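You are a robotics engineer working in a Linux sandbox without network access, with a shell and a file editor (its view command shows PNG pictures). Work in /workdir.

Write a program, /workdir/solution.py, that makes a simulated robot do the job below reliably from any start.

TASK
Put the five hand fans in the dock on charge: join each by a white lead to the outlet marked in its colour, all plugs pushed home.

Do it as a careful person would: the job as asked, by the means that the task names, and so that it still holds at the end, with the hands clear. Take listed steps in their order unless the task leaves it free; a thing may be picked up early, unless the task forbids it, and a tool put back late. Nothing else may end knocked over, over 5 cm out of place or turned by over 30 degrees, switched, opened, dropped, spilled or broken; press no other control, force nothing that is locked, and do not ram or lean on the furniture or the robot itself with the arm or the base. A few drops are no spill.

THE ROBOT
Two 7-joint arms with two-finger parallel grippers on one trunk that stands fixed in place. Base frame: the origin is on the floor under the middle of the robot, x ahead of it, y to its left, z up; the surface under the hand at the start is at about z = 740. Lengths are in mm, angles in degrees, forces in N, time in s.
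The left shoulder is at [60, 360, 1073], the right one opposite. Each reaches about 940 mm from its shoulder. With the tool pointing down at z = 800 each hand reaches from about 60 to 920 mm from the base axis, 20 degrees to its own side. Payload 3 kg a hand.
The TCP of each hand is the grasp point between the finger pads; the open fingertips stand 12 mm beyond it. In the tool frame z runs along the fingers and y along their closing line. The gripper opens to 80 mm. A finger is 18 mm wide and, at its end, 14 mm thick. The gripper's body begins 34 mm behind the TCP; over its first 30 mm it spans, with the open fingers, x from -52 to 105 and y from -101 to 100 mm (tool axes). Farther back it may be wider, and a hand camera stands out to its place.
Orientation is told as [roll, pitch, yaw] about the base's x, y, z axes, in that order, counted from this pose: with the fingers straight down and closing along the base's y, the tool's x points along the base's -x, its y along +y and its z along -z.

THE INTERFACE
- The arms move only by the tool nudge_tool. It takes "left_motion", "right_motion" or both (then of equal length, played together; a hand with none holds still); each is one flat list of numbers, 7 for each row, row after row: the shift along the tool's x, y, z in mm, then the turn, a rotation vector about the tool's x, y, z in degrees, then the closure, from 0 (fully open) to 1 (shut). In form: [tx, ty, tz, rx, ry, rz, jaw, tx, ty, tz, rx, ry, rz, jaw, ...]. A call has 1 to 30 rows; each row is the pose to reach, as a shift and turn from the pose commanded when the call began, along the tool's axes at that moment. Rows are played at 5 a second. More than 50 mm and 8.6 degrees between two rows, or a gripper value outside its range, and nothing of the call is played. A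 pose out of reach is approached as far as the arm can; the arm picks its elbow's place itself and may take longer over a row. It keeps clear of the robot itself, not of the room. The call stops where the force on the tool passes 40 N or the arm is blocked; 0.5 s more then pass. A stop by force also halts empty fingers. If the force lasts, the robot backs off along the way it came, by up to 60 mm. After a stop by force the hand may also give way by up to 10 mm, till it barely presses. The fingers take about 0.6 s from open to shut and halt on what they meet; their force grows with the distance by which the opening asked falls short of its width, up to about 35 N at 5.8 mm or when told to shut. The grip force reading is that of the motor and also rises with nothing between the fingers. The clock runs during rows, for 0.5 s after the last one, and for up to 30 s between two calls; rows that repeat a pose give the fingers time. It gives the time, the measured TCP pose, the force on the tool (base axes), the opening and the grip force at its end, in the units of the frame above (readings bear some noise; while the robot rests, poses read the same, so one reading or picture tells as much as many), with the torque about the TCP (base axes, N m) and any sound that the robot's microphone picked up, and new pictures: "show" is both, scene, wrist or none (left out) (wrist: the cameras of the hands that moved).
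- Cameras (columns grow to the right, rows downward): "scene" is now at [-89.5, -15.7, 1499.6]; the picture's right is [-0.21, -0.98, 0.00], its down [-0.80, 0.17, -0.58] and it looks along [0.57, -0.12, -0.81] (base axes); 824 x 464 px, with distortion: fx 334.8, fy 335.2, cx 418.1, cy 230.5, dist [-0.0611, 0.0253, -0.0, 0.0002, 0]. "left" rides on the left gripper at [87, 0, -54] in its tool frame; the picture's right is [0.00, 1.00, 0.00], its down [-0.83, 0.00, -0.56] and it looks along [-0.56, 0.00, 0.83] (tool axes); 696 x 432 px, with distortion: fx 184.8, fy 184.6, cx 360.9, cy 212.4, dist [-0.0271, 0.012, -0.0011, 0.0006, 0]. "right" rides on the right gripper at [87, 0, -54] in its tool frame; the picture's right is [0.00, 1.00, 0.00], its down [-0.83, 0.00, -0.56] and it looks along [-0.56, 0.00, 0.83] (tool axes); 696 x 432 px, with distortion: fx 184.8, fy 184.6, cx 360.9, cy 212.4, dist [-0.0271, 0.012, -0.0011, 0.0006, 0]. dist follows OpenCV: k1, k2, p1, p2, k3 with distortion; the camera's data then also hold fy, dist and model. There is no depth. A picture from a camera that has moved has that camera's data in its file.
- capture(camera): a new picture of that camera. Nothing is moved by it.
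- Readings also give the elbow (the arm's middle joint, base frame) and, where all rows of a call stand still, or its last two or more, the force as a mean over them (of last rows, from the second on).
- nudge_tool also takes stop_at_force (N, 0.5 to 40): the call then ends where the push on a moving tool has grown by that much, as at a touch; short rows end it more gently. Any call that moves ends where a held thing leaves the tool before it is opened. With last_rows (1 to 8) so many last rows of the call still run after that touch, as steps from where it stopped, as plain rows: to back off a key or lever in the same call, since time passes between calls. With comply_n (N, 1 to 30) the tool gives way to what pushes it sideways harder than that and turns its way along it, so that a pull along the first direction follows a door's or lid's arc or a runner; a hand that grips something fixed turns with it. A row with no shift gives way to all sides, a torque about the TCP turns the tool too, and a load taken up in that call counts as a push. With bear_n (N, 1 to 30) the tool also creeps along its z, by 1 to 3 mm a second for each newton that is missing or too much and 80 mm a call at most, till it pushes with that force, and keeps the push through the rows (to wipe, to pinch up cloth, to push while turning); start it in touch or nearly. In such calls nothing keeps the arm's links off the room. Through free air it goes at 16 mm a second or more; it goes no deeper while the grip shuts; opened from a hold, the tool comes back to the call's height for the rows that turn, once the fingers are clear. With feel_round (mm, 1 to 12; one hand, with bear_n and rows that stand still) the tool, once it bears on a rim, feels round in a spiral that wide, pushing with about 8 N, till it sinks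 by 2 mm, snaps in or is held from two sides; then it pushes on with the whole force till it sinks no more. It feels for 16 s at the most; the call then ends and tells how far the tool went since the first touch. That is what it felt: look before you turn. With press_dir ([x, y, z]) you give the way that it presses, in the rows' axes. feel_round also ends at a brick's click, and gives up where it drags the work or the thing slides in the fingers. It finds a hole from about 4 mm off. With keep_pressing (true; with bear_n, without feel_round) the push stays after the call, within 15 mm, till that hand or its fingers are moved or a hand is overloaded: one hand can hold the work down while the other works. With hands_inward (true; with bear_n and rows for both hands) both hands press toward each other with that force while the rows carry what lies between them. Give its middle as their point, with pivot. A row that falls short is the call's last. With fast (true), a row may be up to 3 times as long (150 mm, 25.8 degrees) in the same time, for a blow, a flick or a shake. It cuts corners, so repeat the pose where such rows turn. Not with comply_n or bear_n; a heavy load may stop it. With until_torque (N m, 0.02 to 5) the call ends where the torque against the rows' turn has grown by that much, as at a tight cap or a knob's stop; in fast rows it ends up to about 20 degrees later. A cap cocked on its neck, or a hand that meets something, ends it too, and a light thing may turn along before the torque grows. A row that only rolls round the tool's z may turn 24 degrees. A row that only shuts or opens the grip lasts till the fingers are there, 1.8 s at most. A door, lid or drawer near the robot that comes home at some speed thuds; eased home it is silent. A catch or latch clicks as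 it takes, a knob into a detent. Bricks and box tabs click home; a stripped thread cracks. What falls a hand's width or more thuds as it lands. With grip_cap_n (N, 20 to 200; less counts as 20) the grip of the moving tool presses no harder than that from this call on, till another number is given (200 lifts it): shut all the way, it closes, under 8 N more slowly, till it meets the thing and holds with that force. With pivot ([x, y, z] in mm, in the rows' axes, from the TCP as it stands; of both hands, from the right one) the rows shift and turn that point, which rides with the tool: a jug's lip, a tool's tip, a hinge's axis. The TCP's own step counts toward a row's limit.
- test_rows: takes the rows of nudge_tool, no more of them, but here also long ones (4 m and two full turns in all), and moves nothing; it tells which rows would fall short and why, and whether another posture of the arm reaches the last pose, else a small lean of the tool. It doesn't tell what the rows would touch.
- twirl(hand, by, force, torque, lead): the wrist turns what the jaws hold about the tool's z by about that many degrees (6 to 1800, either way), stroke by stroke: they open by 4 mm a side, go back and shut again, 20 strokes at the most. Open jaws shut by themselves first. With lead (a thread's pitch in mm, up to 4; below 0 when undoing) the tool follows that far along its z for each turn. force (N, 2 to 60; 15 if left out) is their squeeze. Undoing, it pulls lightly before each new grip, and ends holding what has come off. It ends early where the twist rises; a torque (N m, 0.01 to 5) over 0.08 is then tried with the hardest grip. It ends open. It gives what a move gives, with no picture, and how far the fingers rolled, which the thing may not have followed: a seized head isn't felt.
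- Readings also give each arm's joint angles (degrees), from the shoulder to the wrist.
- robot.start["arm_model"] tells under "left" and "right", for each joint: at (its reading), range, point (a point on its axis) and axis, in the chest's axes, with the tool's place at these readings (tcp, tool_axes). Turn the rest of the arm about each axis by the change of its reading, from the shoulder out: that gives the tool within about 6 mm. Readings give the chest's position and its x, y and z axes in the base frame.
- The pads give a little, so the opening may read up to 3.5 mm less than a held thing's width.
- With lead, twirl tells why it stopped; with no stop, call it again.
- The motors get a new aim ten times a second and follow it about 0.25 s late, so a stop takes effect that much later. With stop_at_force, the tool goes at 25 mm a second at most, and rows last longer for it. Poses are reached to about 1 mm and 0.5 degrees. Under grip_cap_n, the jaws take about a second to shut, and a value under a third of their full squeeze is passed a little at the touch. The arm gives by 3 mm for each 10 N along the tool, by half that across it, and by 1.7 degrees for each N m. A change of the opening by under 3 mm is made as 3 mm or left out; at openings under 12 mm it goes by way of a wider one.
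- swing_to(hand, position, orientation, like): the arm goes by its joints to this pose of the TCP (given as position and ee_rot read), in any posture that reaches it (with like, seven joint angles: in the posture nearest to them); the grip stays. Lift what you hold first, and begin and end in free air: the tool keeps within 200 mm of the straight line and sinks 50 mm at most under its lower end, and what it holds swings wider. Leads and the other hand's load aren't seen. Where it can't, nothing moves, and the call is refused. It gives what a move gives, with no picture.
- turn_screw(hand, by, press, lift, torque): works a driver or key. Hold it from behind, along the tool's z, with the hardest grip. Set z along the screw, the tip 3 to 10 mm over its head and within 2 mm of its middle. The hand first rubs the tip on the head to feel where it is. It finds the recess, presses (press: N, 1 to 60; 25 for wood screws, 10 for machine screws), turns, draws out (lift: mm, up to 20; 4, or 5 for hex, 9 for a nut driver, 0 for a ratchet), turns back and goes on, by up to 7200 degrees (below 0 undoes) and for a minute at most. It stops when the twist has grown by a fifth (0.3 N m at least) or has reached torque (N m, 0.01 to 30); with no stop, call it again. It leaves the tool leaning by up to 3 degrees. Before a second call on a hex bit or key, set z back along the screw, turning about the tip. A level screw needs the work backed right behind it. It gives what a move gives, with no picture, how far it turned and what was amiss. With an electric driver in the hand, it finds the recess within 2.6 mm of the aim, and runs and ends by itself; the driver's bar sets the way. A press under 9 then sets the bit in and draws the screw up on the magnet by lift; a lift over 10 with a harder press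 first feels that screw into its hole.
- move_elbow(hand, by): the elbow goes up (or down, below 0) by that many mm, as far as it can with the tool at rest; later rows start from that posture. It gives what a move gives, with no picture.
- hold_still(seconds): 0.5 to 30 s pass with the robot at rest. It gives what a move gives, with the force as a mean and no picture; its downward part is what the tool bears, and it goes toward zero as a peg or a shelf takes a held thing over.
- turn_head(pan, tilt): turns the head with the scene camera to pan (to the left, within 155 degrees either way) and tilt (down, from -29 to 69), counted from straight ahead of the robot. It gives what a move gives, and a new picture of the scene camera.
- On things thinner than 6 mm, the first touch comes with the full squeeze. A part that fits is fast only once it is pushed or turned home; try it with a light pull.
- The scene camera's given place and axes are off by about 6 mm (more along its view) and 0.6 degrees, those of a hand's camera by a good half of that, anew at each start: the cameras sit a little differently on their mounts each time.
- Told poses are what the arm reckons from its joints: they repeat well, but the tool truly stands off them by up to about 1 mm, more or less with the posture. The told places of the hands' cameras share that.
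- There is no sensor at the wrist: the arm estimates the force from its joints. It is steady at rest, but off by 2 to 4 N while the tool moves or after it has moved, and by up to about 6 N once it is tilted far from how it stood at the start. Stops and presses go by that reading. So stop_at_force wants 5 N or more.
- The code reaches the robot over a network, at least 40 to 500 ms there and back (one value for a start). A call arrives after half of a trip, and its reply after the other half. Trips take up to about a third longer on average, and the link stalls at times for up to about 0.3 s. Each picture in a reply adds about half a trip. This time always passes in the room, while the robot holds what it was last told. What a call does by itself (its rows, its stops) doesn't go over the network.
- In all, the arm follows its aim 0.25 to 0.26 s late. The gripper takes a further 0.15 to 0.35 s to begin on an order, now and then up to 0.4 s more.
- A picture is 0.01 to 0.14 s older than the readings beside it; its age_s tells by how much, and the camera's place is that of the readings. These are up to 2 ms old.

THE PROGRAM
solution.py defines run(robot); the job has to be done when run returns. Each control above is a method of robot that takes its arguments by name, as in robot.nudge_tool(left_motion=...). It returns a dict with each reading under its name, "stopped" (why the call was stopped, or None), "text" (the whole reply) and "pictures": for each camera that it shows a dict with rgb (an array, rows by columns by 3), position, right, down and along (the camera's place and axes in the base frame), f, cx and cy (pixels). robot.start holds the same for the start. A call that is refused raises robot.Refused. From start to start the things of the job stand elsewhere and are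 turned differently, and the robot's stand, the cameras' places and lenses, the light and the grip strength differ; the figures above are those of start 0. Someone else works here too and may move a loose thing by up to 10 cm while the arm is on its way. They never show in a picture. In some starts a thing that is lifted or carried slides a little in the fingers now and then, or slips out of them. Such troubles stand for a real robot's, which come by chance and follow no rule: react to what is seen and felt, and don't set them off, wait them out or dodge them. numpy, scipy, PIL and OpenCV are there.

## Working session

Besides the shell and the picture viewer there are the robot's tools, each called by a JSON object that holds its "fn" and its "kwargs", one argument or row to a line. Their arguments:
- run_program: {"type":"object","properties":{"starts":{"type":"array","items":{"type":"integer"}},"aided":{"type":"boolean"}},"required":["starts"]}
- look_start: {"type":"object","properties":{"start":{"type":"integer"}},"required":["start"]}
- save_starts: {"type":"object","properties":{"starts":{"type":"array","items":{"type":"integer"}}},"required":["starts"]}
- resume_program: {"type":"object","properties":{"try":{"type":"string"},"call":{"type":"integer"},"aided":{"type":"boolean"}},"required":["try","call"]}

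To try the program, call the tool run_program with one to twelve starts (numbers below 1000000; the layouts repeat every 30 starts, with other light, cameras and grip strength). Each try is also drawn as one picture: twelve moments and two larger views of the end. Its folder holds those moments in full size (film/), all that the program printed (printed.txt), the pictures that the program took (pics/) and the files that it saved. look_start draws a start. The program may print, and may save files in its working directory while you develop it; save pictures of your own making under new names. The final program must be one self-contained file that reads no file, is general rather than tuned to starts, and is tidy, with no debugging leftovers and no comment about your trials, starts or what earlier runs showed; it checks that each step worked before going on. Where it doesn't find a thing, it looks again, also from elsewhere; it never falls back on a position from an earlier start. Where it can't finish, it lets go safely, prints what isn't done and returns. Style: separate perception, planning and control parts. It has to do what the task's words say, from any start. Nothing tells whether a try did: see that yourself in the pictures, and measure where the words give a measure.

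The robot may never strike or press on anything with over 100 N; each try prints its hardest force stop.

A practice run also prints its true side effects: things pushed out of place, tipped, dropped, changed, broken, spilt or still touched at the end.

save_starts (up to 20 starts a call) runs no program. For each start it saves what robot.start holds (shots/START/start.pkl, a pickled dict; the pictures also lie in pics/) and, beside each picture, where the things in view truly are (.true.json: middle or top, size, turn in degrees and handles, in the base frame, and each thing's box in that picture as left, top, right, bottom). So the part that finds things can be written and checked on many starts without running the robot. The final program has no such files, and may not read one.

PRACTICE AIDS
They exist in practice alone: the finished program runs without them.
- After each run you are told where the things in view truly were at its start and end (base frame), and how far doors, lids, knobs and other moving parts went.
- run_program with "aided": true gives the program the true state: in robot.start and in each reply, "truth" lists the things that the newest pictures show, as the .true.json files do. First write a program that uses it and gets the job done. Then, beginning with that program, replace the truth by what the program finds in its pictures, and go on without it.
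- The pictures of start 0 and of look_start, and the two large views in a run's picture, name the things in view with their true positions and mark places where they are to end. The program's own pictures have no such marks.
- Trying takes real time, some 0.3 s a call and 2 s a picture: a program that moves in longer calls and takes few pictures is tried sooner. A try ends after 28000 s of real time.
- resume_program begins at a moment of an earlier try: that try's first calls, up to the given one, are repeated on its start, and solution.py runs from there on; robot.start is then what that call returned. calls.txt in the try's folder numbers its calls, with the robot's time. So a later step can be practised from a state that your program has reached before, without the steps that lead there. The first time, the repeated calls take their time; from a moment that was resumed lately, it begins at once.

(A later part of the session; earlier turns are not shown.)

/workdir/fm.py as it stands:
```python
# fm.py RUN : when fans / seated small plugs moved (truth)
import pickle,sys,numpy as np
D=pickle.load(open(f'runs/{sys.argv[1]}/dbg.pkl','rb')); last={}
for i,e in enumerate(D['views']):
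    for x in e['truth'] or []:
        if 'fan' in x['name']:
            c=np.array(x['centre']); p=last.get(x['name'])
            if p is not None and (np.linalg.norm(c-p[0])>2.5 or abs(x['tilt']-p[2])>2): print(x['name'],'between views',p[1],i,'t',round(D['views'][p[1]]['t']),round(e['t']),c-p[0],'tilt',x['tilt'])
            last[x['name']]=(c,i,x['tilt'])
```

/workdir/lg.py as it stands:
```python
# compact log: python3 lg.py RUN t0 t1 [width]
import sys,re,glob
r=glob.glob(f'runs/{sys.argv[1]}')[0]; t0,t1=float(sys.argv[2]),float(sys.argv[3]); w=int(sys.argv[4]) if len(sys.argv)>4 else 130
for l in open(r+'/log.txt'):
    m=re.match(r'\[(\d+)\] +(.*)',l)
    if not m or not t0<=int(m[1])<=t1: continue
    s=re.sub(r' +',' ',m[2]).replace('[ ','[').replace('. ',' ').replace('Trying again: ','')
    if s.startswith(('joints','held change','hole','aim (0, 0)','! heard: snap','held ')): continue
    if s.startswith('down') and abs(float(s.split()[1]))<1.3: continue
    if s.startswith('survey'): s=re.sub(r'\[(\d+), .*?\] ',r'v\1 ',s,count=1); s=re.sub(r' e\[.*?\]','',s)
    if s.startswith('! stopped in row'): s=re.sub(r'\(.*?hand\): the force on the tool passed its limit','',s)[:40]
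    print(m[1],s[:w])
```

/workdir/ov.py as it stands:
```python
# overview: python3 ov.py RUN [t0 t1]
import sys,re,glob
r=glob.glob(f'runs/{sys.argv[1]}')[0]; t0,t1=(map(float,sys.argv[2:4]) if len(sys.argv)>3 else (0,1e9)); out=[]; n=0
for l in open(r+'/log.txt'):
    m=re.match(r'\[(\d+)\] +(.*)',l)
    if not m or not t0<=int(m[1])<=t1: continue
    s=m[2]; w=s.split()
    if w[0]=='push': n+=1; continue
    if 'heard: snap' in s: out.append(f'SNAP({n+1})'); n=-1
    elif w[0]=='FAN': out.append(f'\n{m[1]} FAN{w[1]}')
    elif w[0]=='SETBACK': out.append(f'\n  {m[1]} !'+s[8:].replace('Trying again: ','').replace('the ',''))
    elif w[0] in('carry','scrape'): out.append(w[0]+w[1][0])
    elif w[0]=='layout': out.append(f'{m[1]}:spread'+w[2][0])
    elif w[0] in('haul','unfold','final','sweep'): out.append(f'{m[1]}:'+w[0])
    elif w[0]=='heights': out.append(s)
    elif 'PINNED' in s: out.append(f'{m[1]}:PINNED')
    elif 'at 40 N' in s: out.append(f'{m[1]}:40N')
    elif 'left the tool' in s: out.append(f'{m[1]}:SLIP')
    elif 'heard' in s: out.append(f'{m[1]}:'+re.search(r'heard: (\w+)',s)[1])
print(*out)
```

{"fn": "run_program", "kwargs": {
  "starts": [183,184,185,186,188,189,190,195,197,208,209],
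  "aided": true
}}

```text
start 183: the program ran to its end; ended at 1125 s after 671 calls; force stops 0; side effects: none; picture: runs/069_start183/film.png
truly, at the start (base frame, mm): white lead middle [569.0, 341.0, 742.0]; large plug middle [580.0, 231.0, 744.0], turned -164.0 degrees; small plug middle [616.0, 241.0, 744.0], turned -164.0 degrees; white lead middle [506.0, 342.0, 742.0]; large plug middle [501.0, 232.0, 744.0], turned -172.0 degrees; small plug middle [539.0, 237.0, 744.0], turned -172.0 degrees; white lead middle [509.0, 6.0, 742.0]; large plug middle [496.0, 117.0, 744.0], turned -3.0 degrees; small plug middle [534.0, 115.0, 744.0], turned -3.0 degrees; white lead middle [618.0, -271.0, 742.0]; large plug middle [582.0, -166.0, 744.0], turned 9.0 degrees; small plug middle [619.0, -160.0, 744.0], turned 9.0 degrees; white lead middle [463.0, -270.0, 742.0]; large plug middle [504.0, -167.0, 744.0], turned -32.0 degrees; small plug middle [537.0, -187.0, 744.0], turned -32.0 degrees; orange hand fan middle [747.0, -180.0, 769.0], turned -90.0 degrees
truly, at the end (base frame, mm): white lead middle [707.0, 169.0, 823.0]; large plug middle [621.0, 85.0, 788.0], turned -89.0 degrees; small plug middle [737.0, 260.0, 794.0], turned 90.0 degrees; white lead middle [688.0, 187.0, 797.0]; large plug middle [620.0, 130.0, 788.0], turned 90.0 degrees; small plug middle [738.0, 150.0, 794.0], turned 91.0 degrees; white lead middle [684.0, -7.0, 807.0]; large plug middle [620.0, 40.0, 788.0], turned 90.0 degrees; small plug middle [737.0, 40.0, 794.0], turned 89.0 degrees; white lead middle [668.0, -124.0, 810.0]; large plug middle [620.0, -4.0, 788.0], turned 90.0 degrees; small plug middle [736.0, -180.0, 794.0], turned 90.0 degrees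; white lead middle [688.0, -107.0, 799.0]; large plug middle [620.0, -50.0, 788.0], turned 91.0 degrees; small plug middle [737.0, -69.0, 794.0], turned 89.0 degrees
seated 10 setbacks 0

start 184: the program ran to its end; ended at 1279 s after 625 calls; force stops 0; side effects: none; picture: runs/069_start184/film.png
truly, at the start (base frame, mm): white lead middle [640.0, 327.0, 742.0]; large plug middle [582.0, 233.0, 744.0], turned 158.0 degrees; small plug middle [617.0, 218.0, 744.0], turned 158.0 degrees; white lead middle [522.0, 249.0, 742.0]; large plug middle [542.0, 140.0, 744.0], turned -160.0 degrees; small plug middle [578.0, 153.0, 744.0], turned -160.0 degrees; white lead middle [480.0, -22.0, 742.0]; large plug middle [488.0, 89.0, 744.0], turned -14.0 degrees; small plug middle [525.0, 79.0, 744.0], turned -14.0 degrees; white lead middle [567.0, -345.0, 742.0]; large plug middle [586.0, -234.0, 744.0], turned -22.0 degrees; small plug middle [620.0, -249.0, 744.0], turned -24.0 degrees; white lead middle [514.0, -277.0, 742.0]; large plug middle [520.0, -166.0, 744.0], turned -9.0 degrees; small plug middle [555.0, -174.0, 744.0], turned -21.0 degrees; yellow hand fan middle [747.0, 210.0, 769.0], turned -90.0 degrees
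truly, at the end (base frame, mm): white lead middle [708.0, 117.0, 823.0]; large plug middle [621.0, 35.0, 788.0], turned -89.0 degrees; small plug middle [738.0, 210.0, 794.0], turned 90.0 degrees; white lead middle [691.0, 136.0, 796.0]; large plug middle [620.0, 80.0, 788.0], turned 91.0 degrees; small plug middle [738.0, 100.0, 794.0], turned 91.0 degrees; white lead middle [693.0, -55.0, 808.0]; large plug middle [620.0, -10.0, 788.0], turned 91.0 degrees; small plug middle [736.0, -10.0, 794.0], turned 89.0 degrees; white lead middle [667.0, -176.0, 811.0]; large plug middle [620.0, -55.0, 788.0], turned 89.0 degrees; small plug middle [736.0, -230.0, 794.0], turned 89.0 degrees; white lead middle [688.0, -157.0, 799.0]; large plug middle [619.0, -100.0, 788.0], turned 90.0 degrees; small plug middle [738.0, -120.0, 794.0], turned 90.0 degrees
seated 10 setbacks 0

start 185: the program ran to its end; ended at 1385 s after 835 calls; force stops 1, the hardest at 40 N; side effects: none; picture: runs/069_start185/film.png
truly, at the start (base frame, mm): white lead middle [455.0, 226.0, 742.0]; large plug middle [426.0, 119.0, 744.0], turned 175.0 degrees; small plug middle [464.0, 116.0, 744.0], turned 175.0 degrees; white lead middle [334.0, 199.0, 742.0]; large plug middle [347.0, 89.0, 744.0], turned -164.0 degrees; small plug middle [383.0, 100.0, 744.0], turned -164.0 degrees; white lead middle [380.0, -138.0, 742.0]; large plug middle [361.0, -60.0, 744.0], turned 25.0 degrees; small plug middle [395.0, -44.0, 744.0], turned 25.0 degrees; white lead middle [482.0, -354.0, 742.0]; large plug middle [434.0, -262.0, 744.0], turned 33.0 degrees; small plug middle [466.0, -241.0, 744.0], turned 33.0 degrees; white lead middle [352.0, -325.0, 742.0]; large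 plug middle [351.0, -214.0, 745.0], turned -9.0 degrees; small plug middle [388.0, -220.0, 744.0], turned -9.0 degrees; orange hand fan middle [597.0, -280.0, 769.0], turned -90.0 degrees
truly, at the end (base frame, mm): white lead middle [543.0, 66.0, 821.0]; large plug middle [470.0, -15.0, 788.0], turned -90.0 degrees; small plug middle [588.0, 159.0, 794.0], turned 91.0 degrees; white lead middle [526.0, 32.0, 801.0]; large plug middle [471.0, 30.0, 788.0], turned -90.0 degrees; small plug middle [588.0, 50.0, 794.0], turned 92.0 degrees; white lead middle [541.0, -118.0, 806.0]; large plug middle [470.0, -60.0, 788.0], turned 90.0 degrees; small plug middle [587.0, -60.0, 794.0], turned 89.0 degrees; white lead middle [544.0, -195.0, 818.0]; large plug middle [470.0, -105.0, 788.0], turned -90.0 degrees; small plug middle [588.0, -280.0, 794.0], turned 89.0 degrees; white lead middle [540.0, -154.0, 811.0]; large plug middle [469.0, -150.0, 788.0], turned -90.0 degrees; small plug middle [587.0, -171.0, 794.0], turned 89.0 degrees
seated 10 setbacks 0

start 186: the program ran to its end; ended at 1516 s after 841 calls; force stops 0; side effects: none; picture: runs/069_start186/film.png
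truly, at the start (base frame, mm): white lead middle [433.0, 317.0, 742.0]; large plug middle [421.0, 207.0, 744.0], turned -176.0 degrees; small plug middle [459.0, 209.0, 744.0], turned -176.0 degrees; white lead middle [325.0, 308.0, 742.0]; large plug middle [335.0, 198.0, 744.0], turned -165.0 degrees; small plug middle [372.0, 207.0, 744.0], turned -165.0 degrees; white lead middle [347.0, -8.0, 742.0]; large plug middle [351.0, 103.0, 744.0], turned -12.0 degrees; small plug middle [388.0, 95.0, 744.0], turned -12.0 degrees; white lead middle [414.0, -222.0, 742.0]; large plug middle [392.0, -113.0, 744.0], turned 1.0 degrees; small plug middle [430.0, -112.0, 744.0], turned 1.0 degrees; white lead middle [324.0, -283.0, 742.0]; large plug middle [336.0, -173.0, 744.0], turned -16.0 degrees; small plug middle [373.0, -183.0, 744.0], turned -16.0 degrees; orange hand fan middle [597.0, -180.0, 769.0], turned -90.0 degrees
truly, at the end (base frame, mm): white lead middle [540.0, 189.0, 810.0]; large plug middle [470.0, 85.0, 788.0], turned -90.0 degrees; small plug middle [587.0, 260.0, 794.0], turned 90.0 degrees; white lead middle [527.0, 128.0, 802.0]; large plug middle [471.0, 130.0, 788.0], turned -90.0 degrees; small plug middle [588.0, 150.0, 794.0], turned 92.0 degrees; white lead middle [556.0, -2.0, 797.0]; large plug middle [471.0, 40.0, 788.0], turned 90.0 degrees; small plug middle [588.0, 40.0, 794.0], turned 89.0 degrees; white lead middle [520.0, -118.0, 807.0]; large plug middle [471.0, -5.0, 788.0], turned 90.0 degrees; small plug middle [588.0, -180.0, 794.0], turned 90.0 degrees; white lead middle [526.0, -47.0, 803.0]; large plug middle [470.0, -50.0, 788.0], turned -90.0 degrees; small plug middle [587.0, -70.0, 794.0], turned 90.0 degrees
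seated 10 setbacks 0

start 188: the program ran to its end; ended at 1493 s after 898 calls; force stops 1, the hardest at 40 N; side effects: none; picture: runs/069_start188/film.png
truly, at the start (base frame, mm): white lead middle [411.0, 353.0, 742.0]; large plug middle [384.0, 246.0, 744.0], turned 176.0 degrees; small plug middle [422.0, 243.0, 744.0], turned 176.0 degrees; white lead middle [330.0, 402.0, 742.0]; large plug middle [310.0, 294.0, 744.0], turned 180.0 degrees; small plug middle [348.0, 293.0, 744.0], turned 180.0 degrees; white lead middle [332.0, 69.0, 742.0]; large plug middle [302.0, 176.0, 744.0], turned 6.0 degrees; small plug middle [340.0, 180.0, 744.0], turned 6.0 degrees; white lead middle [399.0, -238.0, 743.0]; large plug middle [386.0, -132.0, 744.0], turned -4.0 degrees; small plug middle [424.0, -126.0, 744.0], turned -6.0 degrees; white lead middle [360.0, -320.0, 743.0]; large plug middle [315.0, -213.0, 744.0], turned 14.0 degrees; small plug middle [360.0, -214.0, 744.0], turned 16.0 degrees; orange hand fan middle [547.0, -180.0, 769.0], turned -90.0 degrees
truly, at the end (base frame, mm): white lead middle [519.0, 164.0, 807.0]; large plug middle [421.0, 85.0, 788.0], turned -89.0 degrees; small plug middle [538.0, 259.0, 794.0], turned 91.0 degrees; white lead middle [490.0, 188.0, 797.0]; large plug middle [420.0, 130.0, 788.0], turned 91.0 degrees; small plug middle [538.0, 150.0, 794.0], turned 90.0 degrees; white lead middle [508.0, -15.0, 805.0]; large plug middle [420.0, 40.0, 788.0], turned 90.0 degrees; small plug middle [536.0, 40.0, 794.0], turned 89.0 degrees; white lead middle [503.0, -95.0, 825.0]; large plug middle [420.0, -5.0, 788.0], turned -90.0 degrees; small plug middle [536.0, -180.0, 794.0], turned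 89.0 degrees; white lead middle [490.0, -56.0, 817.0]; large plug middle [420.0, -50.0, 788.0], turned -91.0 degrees; small plug middle [536.0, -70.0, 794.0], turned 90.0 degrees; yellow hand fan middle [547.0, 259.0, 769.0], turned -90.0 degrees
seated 10 setbacks 2

start 189: the program ran to its end; ended at 1392 s after 757 calls; force stops 0; side effects: none; picture: runs/069_start189/film.png
truly, at the start (base frame, mm): white lead middle [500.0, 242.0, 743.0]; large plug middle [479.0, 133.0, 744.0], turned 179.0 degrees; small plug middle [517.0, 133.0, 744.0], turned -179.0 degrees; white lead middle [452.0, 257.0, 742.0]; large plug middle [392.0, 164.0, 744.0], turned 157.0 degrees; small plug middle [427.0, 149.0, 744.0], turned 159.0 degrees; white lead middle [409.0, -111.0, 742.0]; large plug middle [416.0, 0.0, 744.0], turned -14.0 degrees; small plug middle [453.0, -9.0, 744.0], turned -14.0 degrees; white lead middle [458.0, -322.0, 742.0]; large plug middle [444.0, -212.0, 744.0], turned -3.0 degrees; small plug middle [482.0, -214.0, 744.0], turned -3.0 degrees; white lead middle [426.0, -411.0, 743.0]; large plug middle [409.0, -301.0, 744.0], turned -1.0 degrees; small plug middle [447.0, -302.0, 744.0], turned -2.0 degrees; yellow hand fan middle [647.0, 160.0, 769.0], turned -90.0 degrees
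truly, at the end (base frame, mm): white lead middle [601.0, 79.0, 804.0]; large plug middle [521.0, -15.0, 788.0], turned -90.0 degrees; small plug middle [638.0, 160.0, 794.0], turned 92.0 degrees; white lead middle [589.0, 87.0, 797.0]; large plug middle [520.0, 30.0, 788.0], turned 89.0 degrees; small plug middle [638.0, 50.0, 794.0], turned 91.0 degrees; white lead middle [598.0, -118.0, 807.0]; large plug middle [520.0, -60.0, 788.0], turned 90.0 degrees; small plug middle [638.0, -60.0, 794.0], turned 90.0 degrees; white lead middle [569.0, -219.0, 806.0]; large plug middle [520.0, -105.0, 788.0], turned 90.0 degrees; small plug middle [636.0, -280.0, 794.0], turned 89.0 degrees; white lead middle [601.0, -109.0, 806.0]; large plug middle [521.0, -150.0, 788.0], turned -90.0 degrees; small plug middle [637.0, -170.0, 794.0], turned 90.0 degrees
seated 10 setbacks 0

start 190: the program ran to its end; ended at 1304 s after 800 calls; force stops 1, the hardest at 40 N; side effects: none; picture: runs/069_start190/film.png
truly, at the start (base frame, mm): white lead middle [519.0, 273.0, 742.0]; large plug middle [477.0, 170.0, 744.0], turned 168.0 degrees; small plug middle [514.0, 162.0, 744.0], turned 168.0 degrees; white lead middle [414.0, 269.0, 742.0]; large plug middle [398.0, 159.0, 744.0], turned -178.0 degrees; small plug middle [436.0, 160.0, 744.0], turned -178.0 degrees; white lead middle [430.0, -151.0, 742.0]; large plug middle [416.0, -67.0, 744.0], turned 12.0 degrees; small plug middle [453.0, -59.0, 744.0], turned 12.0 degrees; white lead middle [508.0, -366.0, 743.0]; large plug middle [485.0, -265.0, 745.0], turned -6.0 degrees; small plug middle [515.0, -249.0, 744.0], turned 3.0 degrees; white lead middle [452.0, -328.0, 742.0]; large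 plug middle [398.0, -230.0, 744.0], turned 21.0 degrees; small plug middle [432.0, -220.0, 744.0], turned 17.0 degrees; yellow hand fan middle [647.0, 160.0, 769.0], turned -90.0 degrees
truly, at the end (base frame, mm): white lead middle [607.0, 70.0, 821.0]; large plug middle [521.0, -15.0, 788.0], turned -90.0 degrees; small plug middle [638.0, 160.0, 794.0], turned 91.0 degrees; white lead middle [587.0, 88.0, 797.0]; large plug middle [520.0, 30.0, 788.0], turned 90.0 degrees; small plug middle [638.0, 50.0, 794.0], turned 92.0 degrees; white lead middle [583.0, -65.0, 797.0]; large plug middle [520.0, -60.0, 788.0], turned -89.0 degrees; small plug middle [638.0, -60.0, 794.0], turned 90.0 degrees; white lead middle [568.0, -222.0, 809.0]; large plug middle [520.0, -105.0, 788.0], turned 90.0 degrees; small plug middle [637.0, -280.0, 794.0], turned 90.0 degrees; white lead middle [589.0, -208.0, 799.0]; large plug middle [520.0, -150.0, 788.0], turned 89.0 degrees; small plug middle [638.0, -170.0, 794.0], turned 89.0 degrees
seated 10 setbacks 0

start 195: the program ran to its end; ended at 1901 s after 887 calls; force stops 1, the hardest at 40 N; side effects: none; picture: runs/069_start195/film.png
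truly, at the start (base frame, mm): white lead middle [486.0, 404.0, 744.0]; large plug middle [487.0, 293.0, 745.0], turned -170.0 degrees; small plug middle [524.0, 300.0, 744.0], turned -171.0 degrees; white lead middle [467.0, 347.0, 743.0]; large plug middle [391.0, 266.0, 744.0], turned 149.0 degrees; small plug middle [424.0, 246.0, 744.0], turned 147.0 degrees; white lead middle [458.0, -2.0, 750.0]; large plug middle [414.0, 30.0, 744.0], turned 29.0 degrees; small plug middle [448.0, 48.0, 744.0], turned 28.0 degrees; white lead middle [512.0, -218.0, 742.0]; large plug middle [490.0, -109.0, 744.0], turned 2.0 degrees; small plug middle [528.0, -108.0, 744.0], turned 2.0 degrees; white lead middle [407.0, -182.0, 742.0]; large plug middle [411.0, -71.0, 744.0], turned -12.0 degrees; small plug middle [448.0, -79.0, 744.0], turned -12.0 degrees; yellow hand fan middle [647.0, 310.0, 769.0], turned -90.0 degrees
truly, at the end (base frame, mm): white lead middle [566.0, 247.0, 811.0]; large plug middle [520.0, 135.0, 788.0], turned 90.0 degrees; small plug middle [637.0, 310.0, 794.0], turned -90.0 degrees; white lead middle [587.0, 158.0, 795.0]; large plug middle [520.0, 180.0, 788.0], turned -91.0 degrees; small plug middle [637.0, 199.0, 794.0], turned 90.0 degrees; white lead middle [602.0, 52.0, 812.0]; large plug middle [519.0, 90.0, 788.0], turned 90.0 degrees; small plug middle [636.0, 89.0, 794.0], turned 89.0 degrees; white lead middle [608.0, -44.0, 819.0]; large plug middle [521.0, 45.0, 788.0], turned -90.0 degrees; small plug middle [638.0, -130.0, 794.0], turned 89.0 degrees; white lead middle [591.0, -57.0, 799.0]; large plug middle [521.0, 0.0, 788.0], turned 90.0 degrees; small plug middle [636.0, -20.0, 794.0], turned 90.0 degrees
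seated 10 setbacks 4

start 197: the program ran to its end; ended at 2399 s after 1706 calls; force stops 4, the hardest at 40 N; side effects: none; picture: runs/069_start197/film.png
truly, at the start (base frame, mm): white lead middle [374.0, 352.0, 743.0]; large plug middle [375.0, 243.0, 744.0], turned -175.0 degrees; small plug middle [413.0, 247.0, 744.0], turned -168.0 degrees; white lead middle [320.0, 382.0, 743.0]; large plug middle [285.0, 277.0, 744.0], turned 171.0 degrees; small plug middle [322.0, 271.0, 744.0], turned 172.0 degrees; white lead middle [311.0, -64.0, 742.0]; large plug middle [301.0, 47.0, 744.0], turned -4.0 degrees; small plug middle [339.0, 44.0, 744.0], turned -4.0 degrees; white lead middle [413.0, -299.0, 742.0]; large plug middle [390.0, -190.0, 744.0], turned 2.0 degrees; small plug middle [428.0, -189.0, 744.0], turned 2.0 degrees; white lead middle [335.0, -277.0, 742.0]; large plug middle [320.0, -167.0, 744.0], turned -2.0 degrees; small plug middle [358.0, -168.0, 744.0], turned -2.0 degrees; yellow hand fan middle [547.0, 260.0, 769.0], turned -90.0 degrees
truly, at the end (base frame, mm): white lead middle [350.0, 361.0, 742.0]; large plug middle [414.0, 277.0, 744.0], turned -134.0 degrees; white lead middle [457.0, 141.0, 790.0]; large plug middle [420.0, 41.0, 788.0], turned 89.0 degrees; small plug middle [431.0, 266.0, 790.0], turned -30.0 degrees; white lead middle [430.0, 82.0, 793.0]; large plug middle [409.0, 22.0, 781.0], turned 44.0 degrees; small plug middle [535.0, 41.0, 795.0], turned 89.0 degrees; white lead middle [456.0, 207.0, 786.0]; large plug middle [320.0, 252.0, 744.0], turned -151.0 degrees; small plug middle [538.0, 259.0, 794.0], turned 88.0 degrees; white lead middle [488.0, -108.0, 799.0];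 large plug middle [420.0, -50.0, 788.0], turned 90.0 degrees; small plug middle [538.0, -70.0, 794.0], turned 90.0 degrees; blue hand fan middle [422.0, 261.0, 764.0], turned 152.0 degrees; yellow hand fan middle [548.0, 260.0, 769.0], turned -90.0 degrees
seated 5 setbacks 30

start 208: the program ran to its end; ended at 1663 s after 949 calls; force stops 0; side effects: none; picture: runs/069_start208/film.png
truly, at the start (base frame, mm): white lead middle [465.0, 333.0, 742.0]; large plug middle [426.0, 232.0, 744.0], turned 162.0 degrees; small plug middle [462.0, 220.0, 744.0], turned 162.0 degrees; white lead middle [366.0, 287.0, 742.0]; large plug middle [331.0, 182.0, 744.0], turned 171.0 degrees; small plug middle [368.0, 176.0, 744.0], turned 171.0 degrees; white lead middle [369.0, -47.0, 742.0]; large plug middle [342.0, 60.0, 744.0], turned 4.0 degrees; small plug middle [380.0, 63.0, 744.0], turned 4.0 degrees; white lead middle [439.0, -271.0, 742.0]; large plug middle [422.0, -162.0, 744.0], turned -1.0 degrees; small plug middle [460.0, -162.0, 744.0], turned -1.0 degrees; white lead middle [353.0, -287.0, 742.0]; large plug middle [339.0, -177.0, 744.0], turned -3.0 degrees; small plug middle [377.0, -179.0, 744.0], turned -3.0 degrees; orange hand fan middle [597.0, -180.0, 769.0], turned -90.0 degrees
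truly, at the end (base frame, mm): white lead middle [514.0, 202.0, 808.0]; large plug middle [470.0, 85.0, 788.0], turned 90.0 degrees; small plug middle [587.0, 260.0, 794.0], turned 91.0 degrees; white lead middle [537.0, 187.0, 796.0]; large plug middle [470.0, 130.0, 788.0], turned 88.0 degrees; small plug middle [588.0, 150.0, 794.0], turned 91.0 degrees; white lead middle [547.0, -18.0, 808.0]; large plug middle [470.0, 40.0, 788.0], turned 89.0 degrees; small plug middle [587.0, 40.0, 794.0], turned 91.0 degrees; white lead middle [517.0, -121.0, 809.0]; large plug middle [470.0, -5.0, 788.0], turned 90.0 degrees; small plug middle [588.0, -180.0, 794.0], turned 88.0 degrees; white lead middle [540.0, -107.0, 799.0]; large plug middle [470.0, -50.0, 788.0], turned 90.0 degrees; small plug middle [588.0, -70.0, 794.0], turned 89.0 degrees
seated 10 setbacks 0

start 209: the program ran to its end; ended at 1454 s after 821 calls; force stops 0; side effects: none; picture: runs/069_start209/film.png
truly, at the start (base frame, mm): white lead middle [544.0, 402.0, 742.0]; large plug middle [529.0, 292.0, 744.0], turned -178.0 degrees; small plug middle [567.0, 294.0, 744.0], turned -178.0 degrees; white lead middle [450.0, 382.0, 742.0]; large plug middle [451.0, 271.0, 744.0], turned -170.0 degrees; small plug middle [488.0, 277.0, 744.0], turned -170.0 degrees; white lead middle [507.0, 95.0, 742.0]; large plug middle [463.0, 195.0, 744.0], turned 19.0 degrees; small plug middle [499.0, 207.0, 744.0], turned 19.0 degrees; white lead middle [522.0, -188.0, 742.0]; large plug middle [531.0, -77.0, 744.0], turned -15.0 degrees; small plug middle [568.0, -86.0, 744.0], turned -15.0 degrees; white lead middle [490.0, -288.0, 743.0]; large plug middle [442.0, -186.0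, 744.0], turned 15.0 degrees; small plug middle [480.0, -179.0, 744.0], turned 17.0 degrees; orange hand fan middle [697.0, -130.0, 769.0], turned -90.0 degrees
truly, at the end (base frame, mm): white lead middle [650.0, 228.0, 805.0]; large plug middle [571.0, 135.0, 788.0], turned -89.0 degrees; small plug middle [687.0, 310.0, 794.0], turned 91.0 degrees; white lead middle [637.0, 237.0, 797.0]; large plug middle [570.0, 180.0, 788.0], turned 90.0 degrees; small plug middle [688.0, 200.0, 794.0], turned 91.0 degrees; white lead middle [653.0, 35.0, 810.0]; large plug middle [570.0, 90.0, 788.0], turned 90.0 degrees; small plug middle [686.0, 90.0, 794.0], turned 89.0 degrees; white lead middle [653.0, -51.0, 805.0]; large plug middle [570.0, 45.0, 788.0], turned -91.0 degrees; small plug middle [687.0, -130.0, 794.0], turned 90.0 degrees; white lead middle [637.0, -58.0, 799.0]; large plug middle [569.0, 0.0, 788.0], turned 91.0 degrees; small plug middle [686.0, -21.0, 794.0], turned 92.0 degrees
seated 10 setbacks 1
```

```bash
cd /workdir && python3 ov.py 069_start197 | cut -c1-200 | head -150
```

```text
72 FAN2 carrys SNAP(2) carryl SNAP(2) 
242 FAN1 SNAP(2) carryl 
  354 !left arm didn't get through. carryl 447:sweep 454:sweep 492:sweep 
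  631 !large plug didn't go into its hole. 638:40N 678:haul 709:pop 725:final 
  725 !The small plug of fan 2 from left has come out. 
  725 !The large plug of fan 3 from left has come out. 
725 FAN3 carrys SNAP(38) carryl SNAP(2) 
900 FAN0 914:spreadl 
  997 !hand met something above table. 1015:spreadl carrys SNAP(4) scrapel scrapel scrapel carryl scrapel scrapel scrapel 1476:40N 1476:40N 
  1476 !left arm didn't get through. 1495:haul 1511:40N 1511:40N 
  1511 !left arm didn't get through. 1530:haul 
  1550 !fingers missed cord. 1569:haul 
  1590 !fingers missed cord. 1608:haul 
  1678 !right arm didn't get through. 
  1717 !hand met something above table. 1752:40N 1752:40N 
  1752 !left arm didn't get through. 
1755 FAN4 1769:final 
1796 FAN2 carryl SNAP(2) 
1881 FAN1 
1881 FAN0 scrapel scrapel 
  1956 !fingers met something above plug. scrapel 
  1996 !fingers met something above plug. 
  2032 !hand met something above table. 2052:haul 
  2063 !right arm didn't get through. 2084:haul 
  2099 !right arm didn't get through. 2121:haul 
  2138 !fingers missed cord. 
2141 FAN4 2154:final 
2181 FAN1 
2181 FAN0 
  2218 !hand met something above table. 
  2249 !hand met something above table. 
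  2283 !hand met something above table. 2302:haul 
  2313 !right arm didn't get through. 2333:haul 
  2353 !fingers missed cord. 2374:haul 
  2392 !fingers missed cord. 
  2395 !Stopping: too much has gone wrong. 
  2399 !Not done: small plug for fan 2 from left isn't home. 
  2399 !Not done: small plug for fan 5 from left isn't home. 
  2399 !Not done: large plug for fan 1 from left isn't home. 
  2399 !Not done: large plug for fan 2 from left isn't home. 
  2399 !Not done: large plug for fan 5 from left isn't home.
```

```bash
cd /workdir && python3 fm.py 069_start197 2>&1 | head -40; wc -l src/*.py; ls runs 2>/dev/null | tail -3; ls | head -80
```

```text
blue hand fan between views 56 58 t 400 438 [-171.  -18.   17.] tilt 17
blue hand fan between views 58 59 t 438 631 [ -7.  38. -24.] tilt 0
blue hand fan between views 59 60 t 631 651 [11. 57.  2.] tilt 2
blue hand fan between views 106 107 t 993 1007 [4. 0. 0.] tilt 2
blue hand fan between views 134 135 t 1241 1256 [9. 8. 0.] tilt 3
blue hand fan between views 170 171 t 1475 1487 [8. 6. 0.] tilt 3
blue hand fan between views 178 186 t 1524 1567 [4. 1. 0.] tilt 2
blue hand fan between views 188 194 t 1598 1642 [3. 2. 0.] tilt 2
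blue hand fan between views 201 202 t 1676 1688 [3. 0. 0.] tilt 3
blue hand fan between views 208 209 t 1714 1726 [4. 2. 0.] tilt 2
blue hand fan between views 279 287 t 2115 2154 [-2. -2.  0.] tilt 2
blue hand fan between views 303 304 t 2214 2226 [2. 3. 0.] tilt 2
blue hand fan between views 309 310 t 2245 2258 [1. 3. 0.] tilt 2
   152 src/a_base.py
    82 src/b_view.py
   178 src/c_dock.py
   218 src/d_plug.py
   286 src/e_table.py
   131 src/e_trail.py
   568 src/f_plan.py
   203 src/g_ctl.py
   774 src/h_job.py
  2592 total
069_start197
069_start208
069_start209
__pycache__
a1.py
a2.py
build.py
cal16.pkl
d1.py
d10.py
d11.py
d12.py
d13.py
d14.py
d15.py
d16.py
d2.py
d20.py
d21.py
d22.py
d23.py
d24.py
d25.py
d26.py
d27.py
d28.py
d29.py
d3.py
d30.py
d31.py
d32.py
d33.py
d4.py
d5.py
d6.py
d7.py
d8.py
d9.py
dbg.py
dev.py
e1.py
e2.py
e3.py
e4.py
e5.py
e6.py
e7.py
e8.py
e9.py
ed.py
exp1.py
fm.py
go.py
held.pkl
kin.py
layouts.pkl
lg.py
lib0.py
lib1.py
mont.py
ov.py
p1.py
pics
pl.py
res.py
runs
sc.py
shots
sol_dev.py
solution.py
src
src_023
src_031
src_031b
src_036
src_040
src_044
src_045
src_046
src_051
src_055
src_057
```

```bash
cd /workdir && python3 lg.py 069_start197 240 730 170 | grep -v "out of reach\|tether\|aim\|push" | head -120
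```

```text
242 after 36
242 FAN 1 -168.0
258 survey 3 v37 8 plugs; 
258 leads [-61,-207 -99,-206 d10c] *[-98,230 -135,235 d14c] [7,-227 -30,-229 d15c] [-7,205 -44,200 d23c]
258 overlaps [0, 0, 323]
258 leaning True 0.02 -0.01 0.46
269 close 42 s[321 271 745.] h-98 r0 p-0 s0.89 e[-0.4 0.6 -0.5] tilt90
276 grip 12.2
276 transfer 0 4 [-130 142.9 -34 ]
311 after 44
328 survey 4 v45 7 plugs; 
328 lane [16.1 146 -15.4] 0.88
328 leads *[- -90,142 d16] [-61,-207 -100,-206 d9c] [8,-227 -29,-229 d12c] [-12,202 -49,194 d19c]
328 leaning False 0.0 -0.01 0.46
328 carry large 0.0 [329.6 181.8 753.6] [-177.1 0 0 ] [287.9 189.7 744.9] -30.0
345 close 50 l[331 182 745.] h-177 r0 p-0 s0.73 e[0.9 -0.6 -1.3] tilt90
351 grip 16.2
354 SETBACK the left arm didn't get through.
385 survey 5 v51 7 plugs; 
385 lane [13.1 142.3 -1.8] 0.79
385 leads *[- -101,146 d27] [-62,-207 -99,-206 d10c] [7,-227 -30,-229 d10c] [-12,203 -49,193 d15c]
385 leaning False 0.02 0.01 0.45
385 carry large 1.2 [318.2 186.1 755.5] [34.7 -15 0 ] [318 219.6 744.9] -15.0
400 close 56 l[318 186 745.] h-146 r0 p0 s0.81 e[-1.3 -0.4 -1.3] tilt90
406 grip 16.2
424 caged 57 l[313 219 745.] h-179 r0 p-0 s0.62 e[-0.4 -0.4 0.7] tilt84
430 grip 15.7
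430 transfer 0 6 [-130 97 -34.]
447 sweep [0 1 0.]
448 down 5.6 [0.5 -0.7 1.7]
454 sweep [-0 -1 -0.]
492 sweep [-1 0 -0.]
495 down 2.59 [0.5 0.3 0.7]
631 after 59
631 SETBACK the large plug didn't go into its hole.
638 ! stopped in row 14  at 40 N (the readin
639 down 54.4 [-1.9 -0.3 -2.2]
662 survey 6 v60 4 plugs; 
662 leads [-62,-207 -100,-206 d10c] [7,-227 -30,-228 d14c] *[- - d60]
678 cord [[56.0, -106.0, 21.0], [49.0, -80.0, 33.0], [38.0, -55.0, 45.0], [27.0, -29.0, 55.0], [16.0, -11.0, 75.0], [11.0, 8.0, 98.0], [15.0, 34.0, 110.0]] 0.69
678 haul 10.0 6.09 [474.6 -62.6 799.8] -79.35 [336.8 114.6 744.9] 105.0
688 down -2.72 [-1.5 -0.1 0.1]
692 grip 2.3
709 ! heard: pop
709 after 71
725 final 76
725 stands small 0.06
725 SETBACK The small plug of fan 2 from the left has come out.
725 stands small 0.89
725 stands large 0.06
725 SETBACK The large plug of fan 3 from the left has come out.
725 FAN 3 -168.0
```

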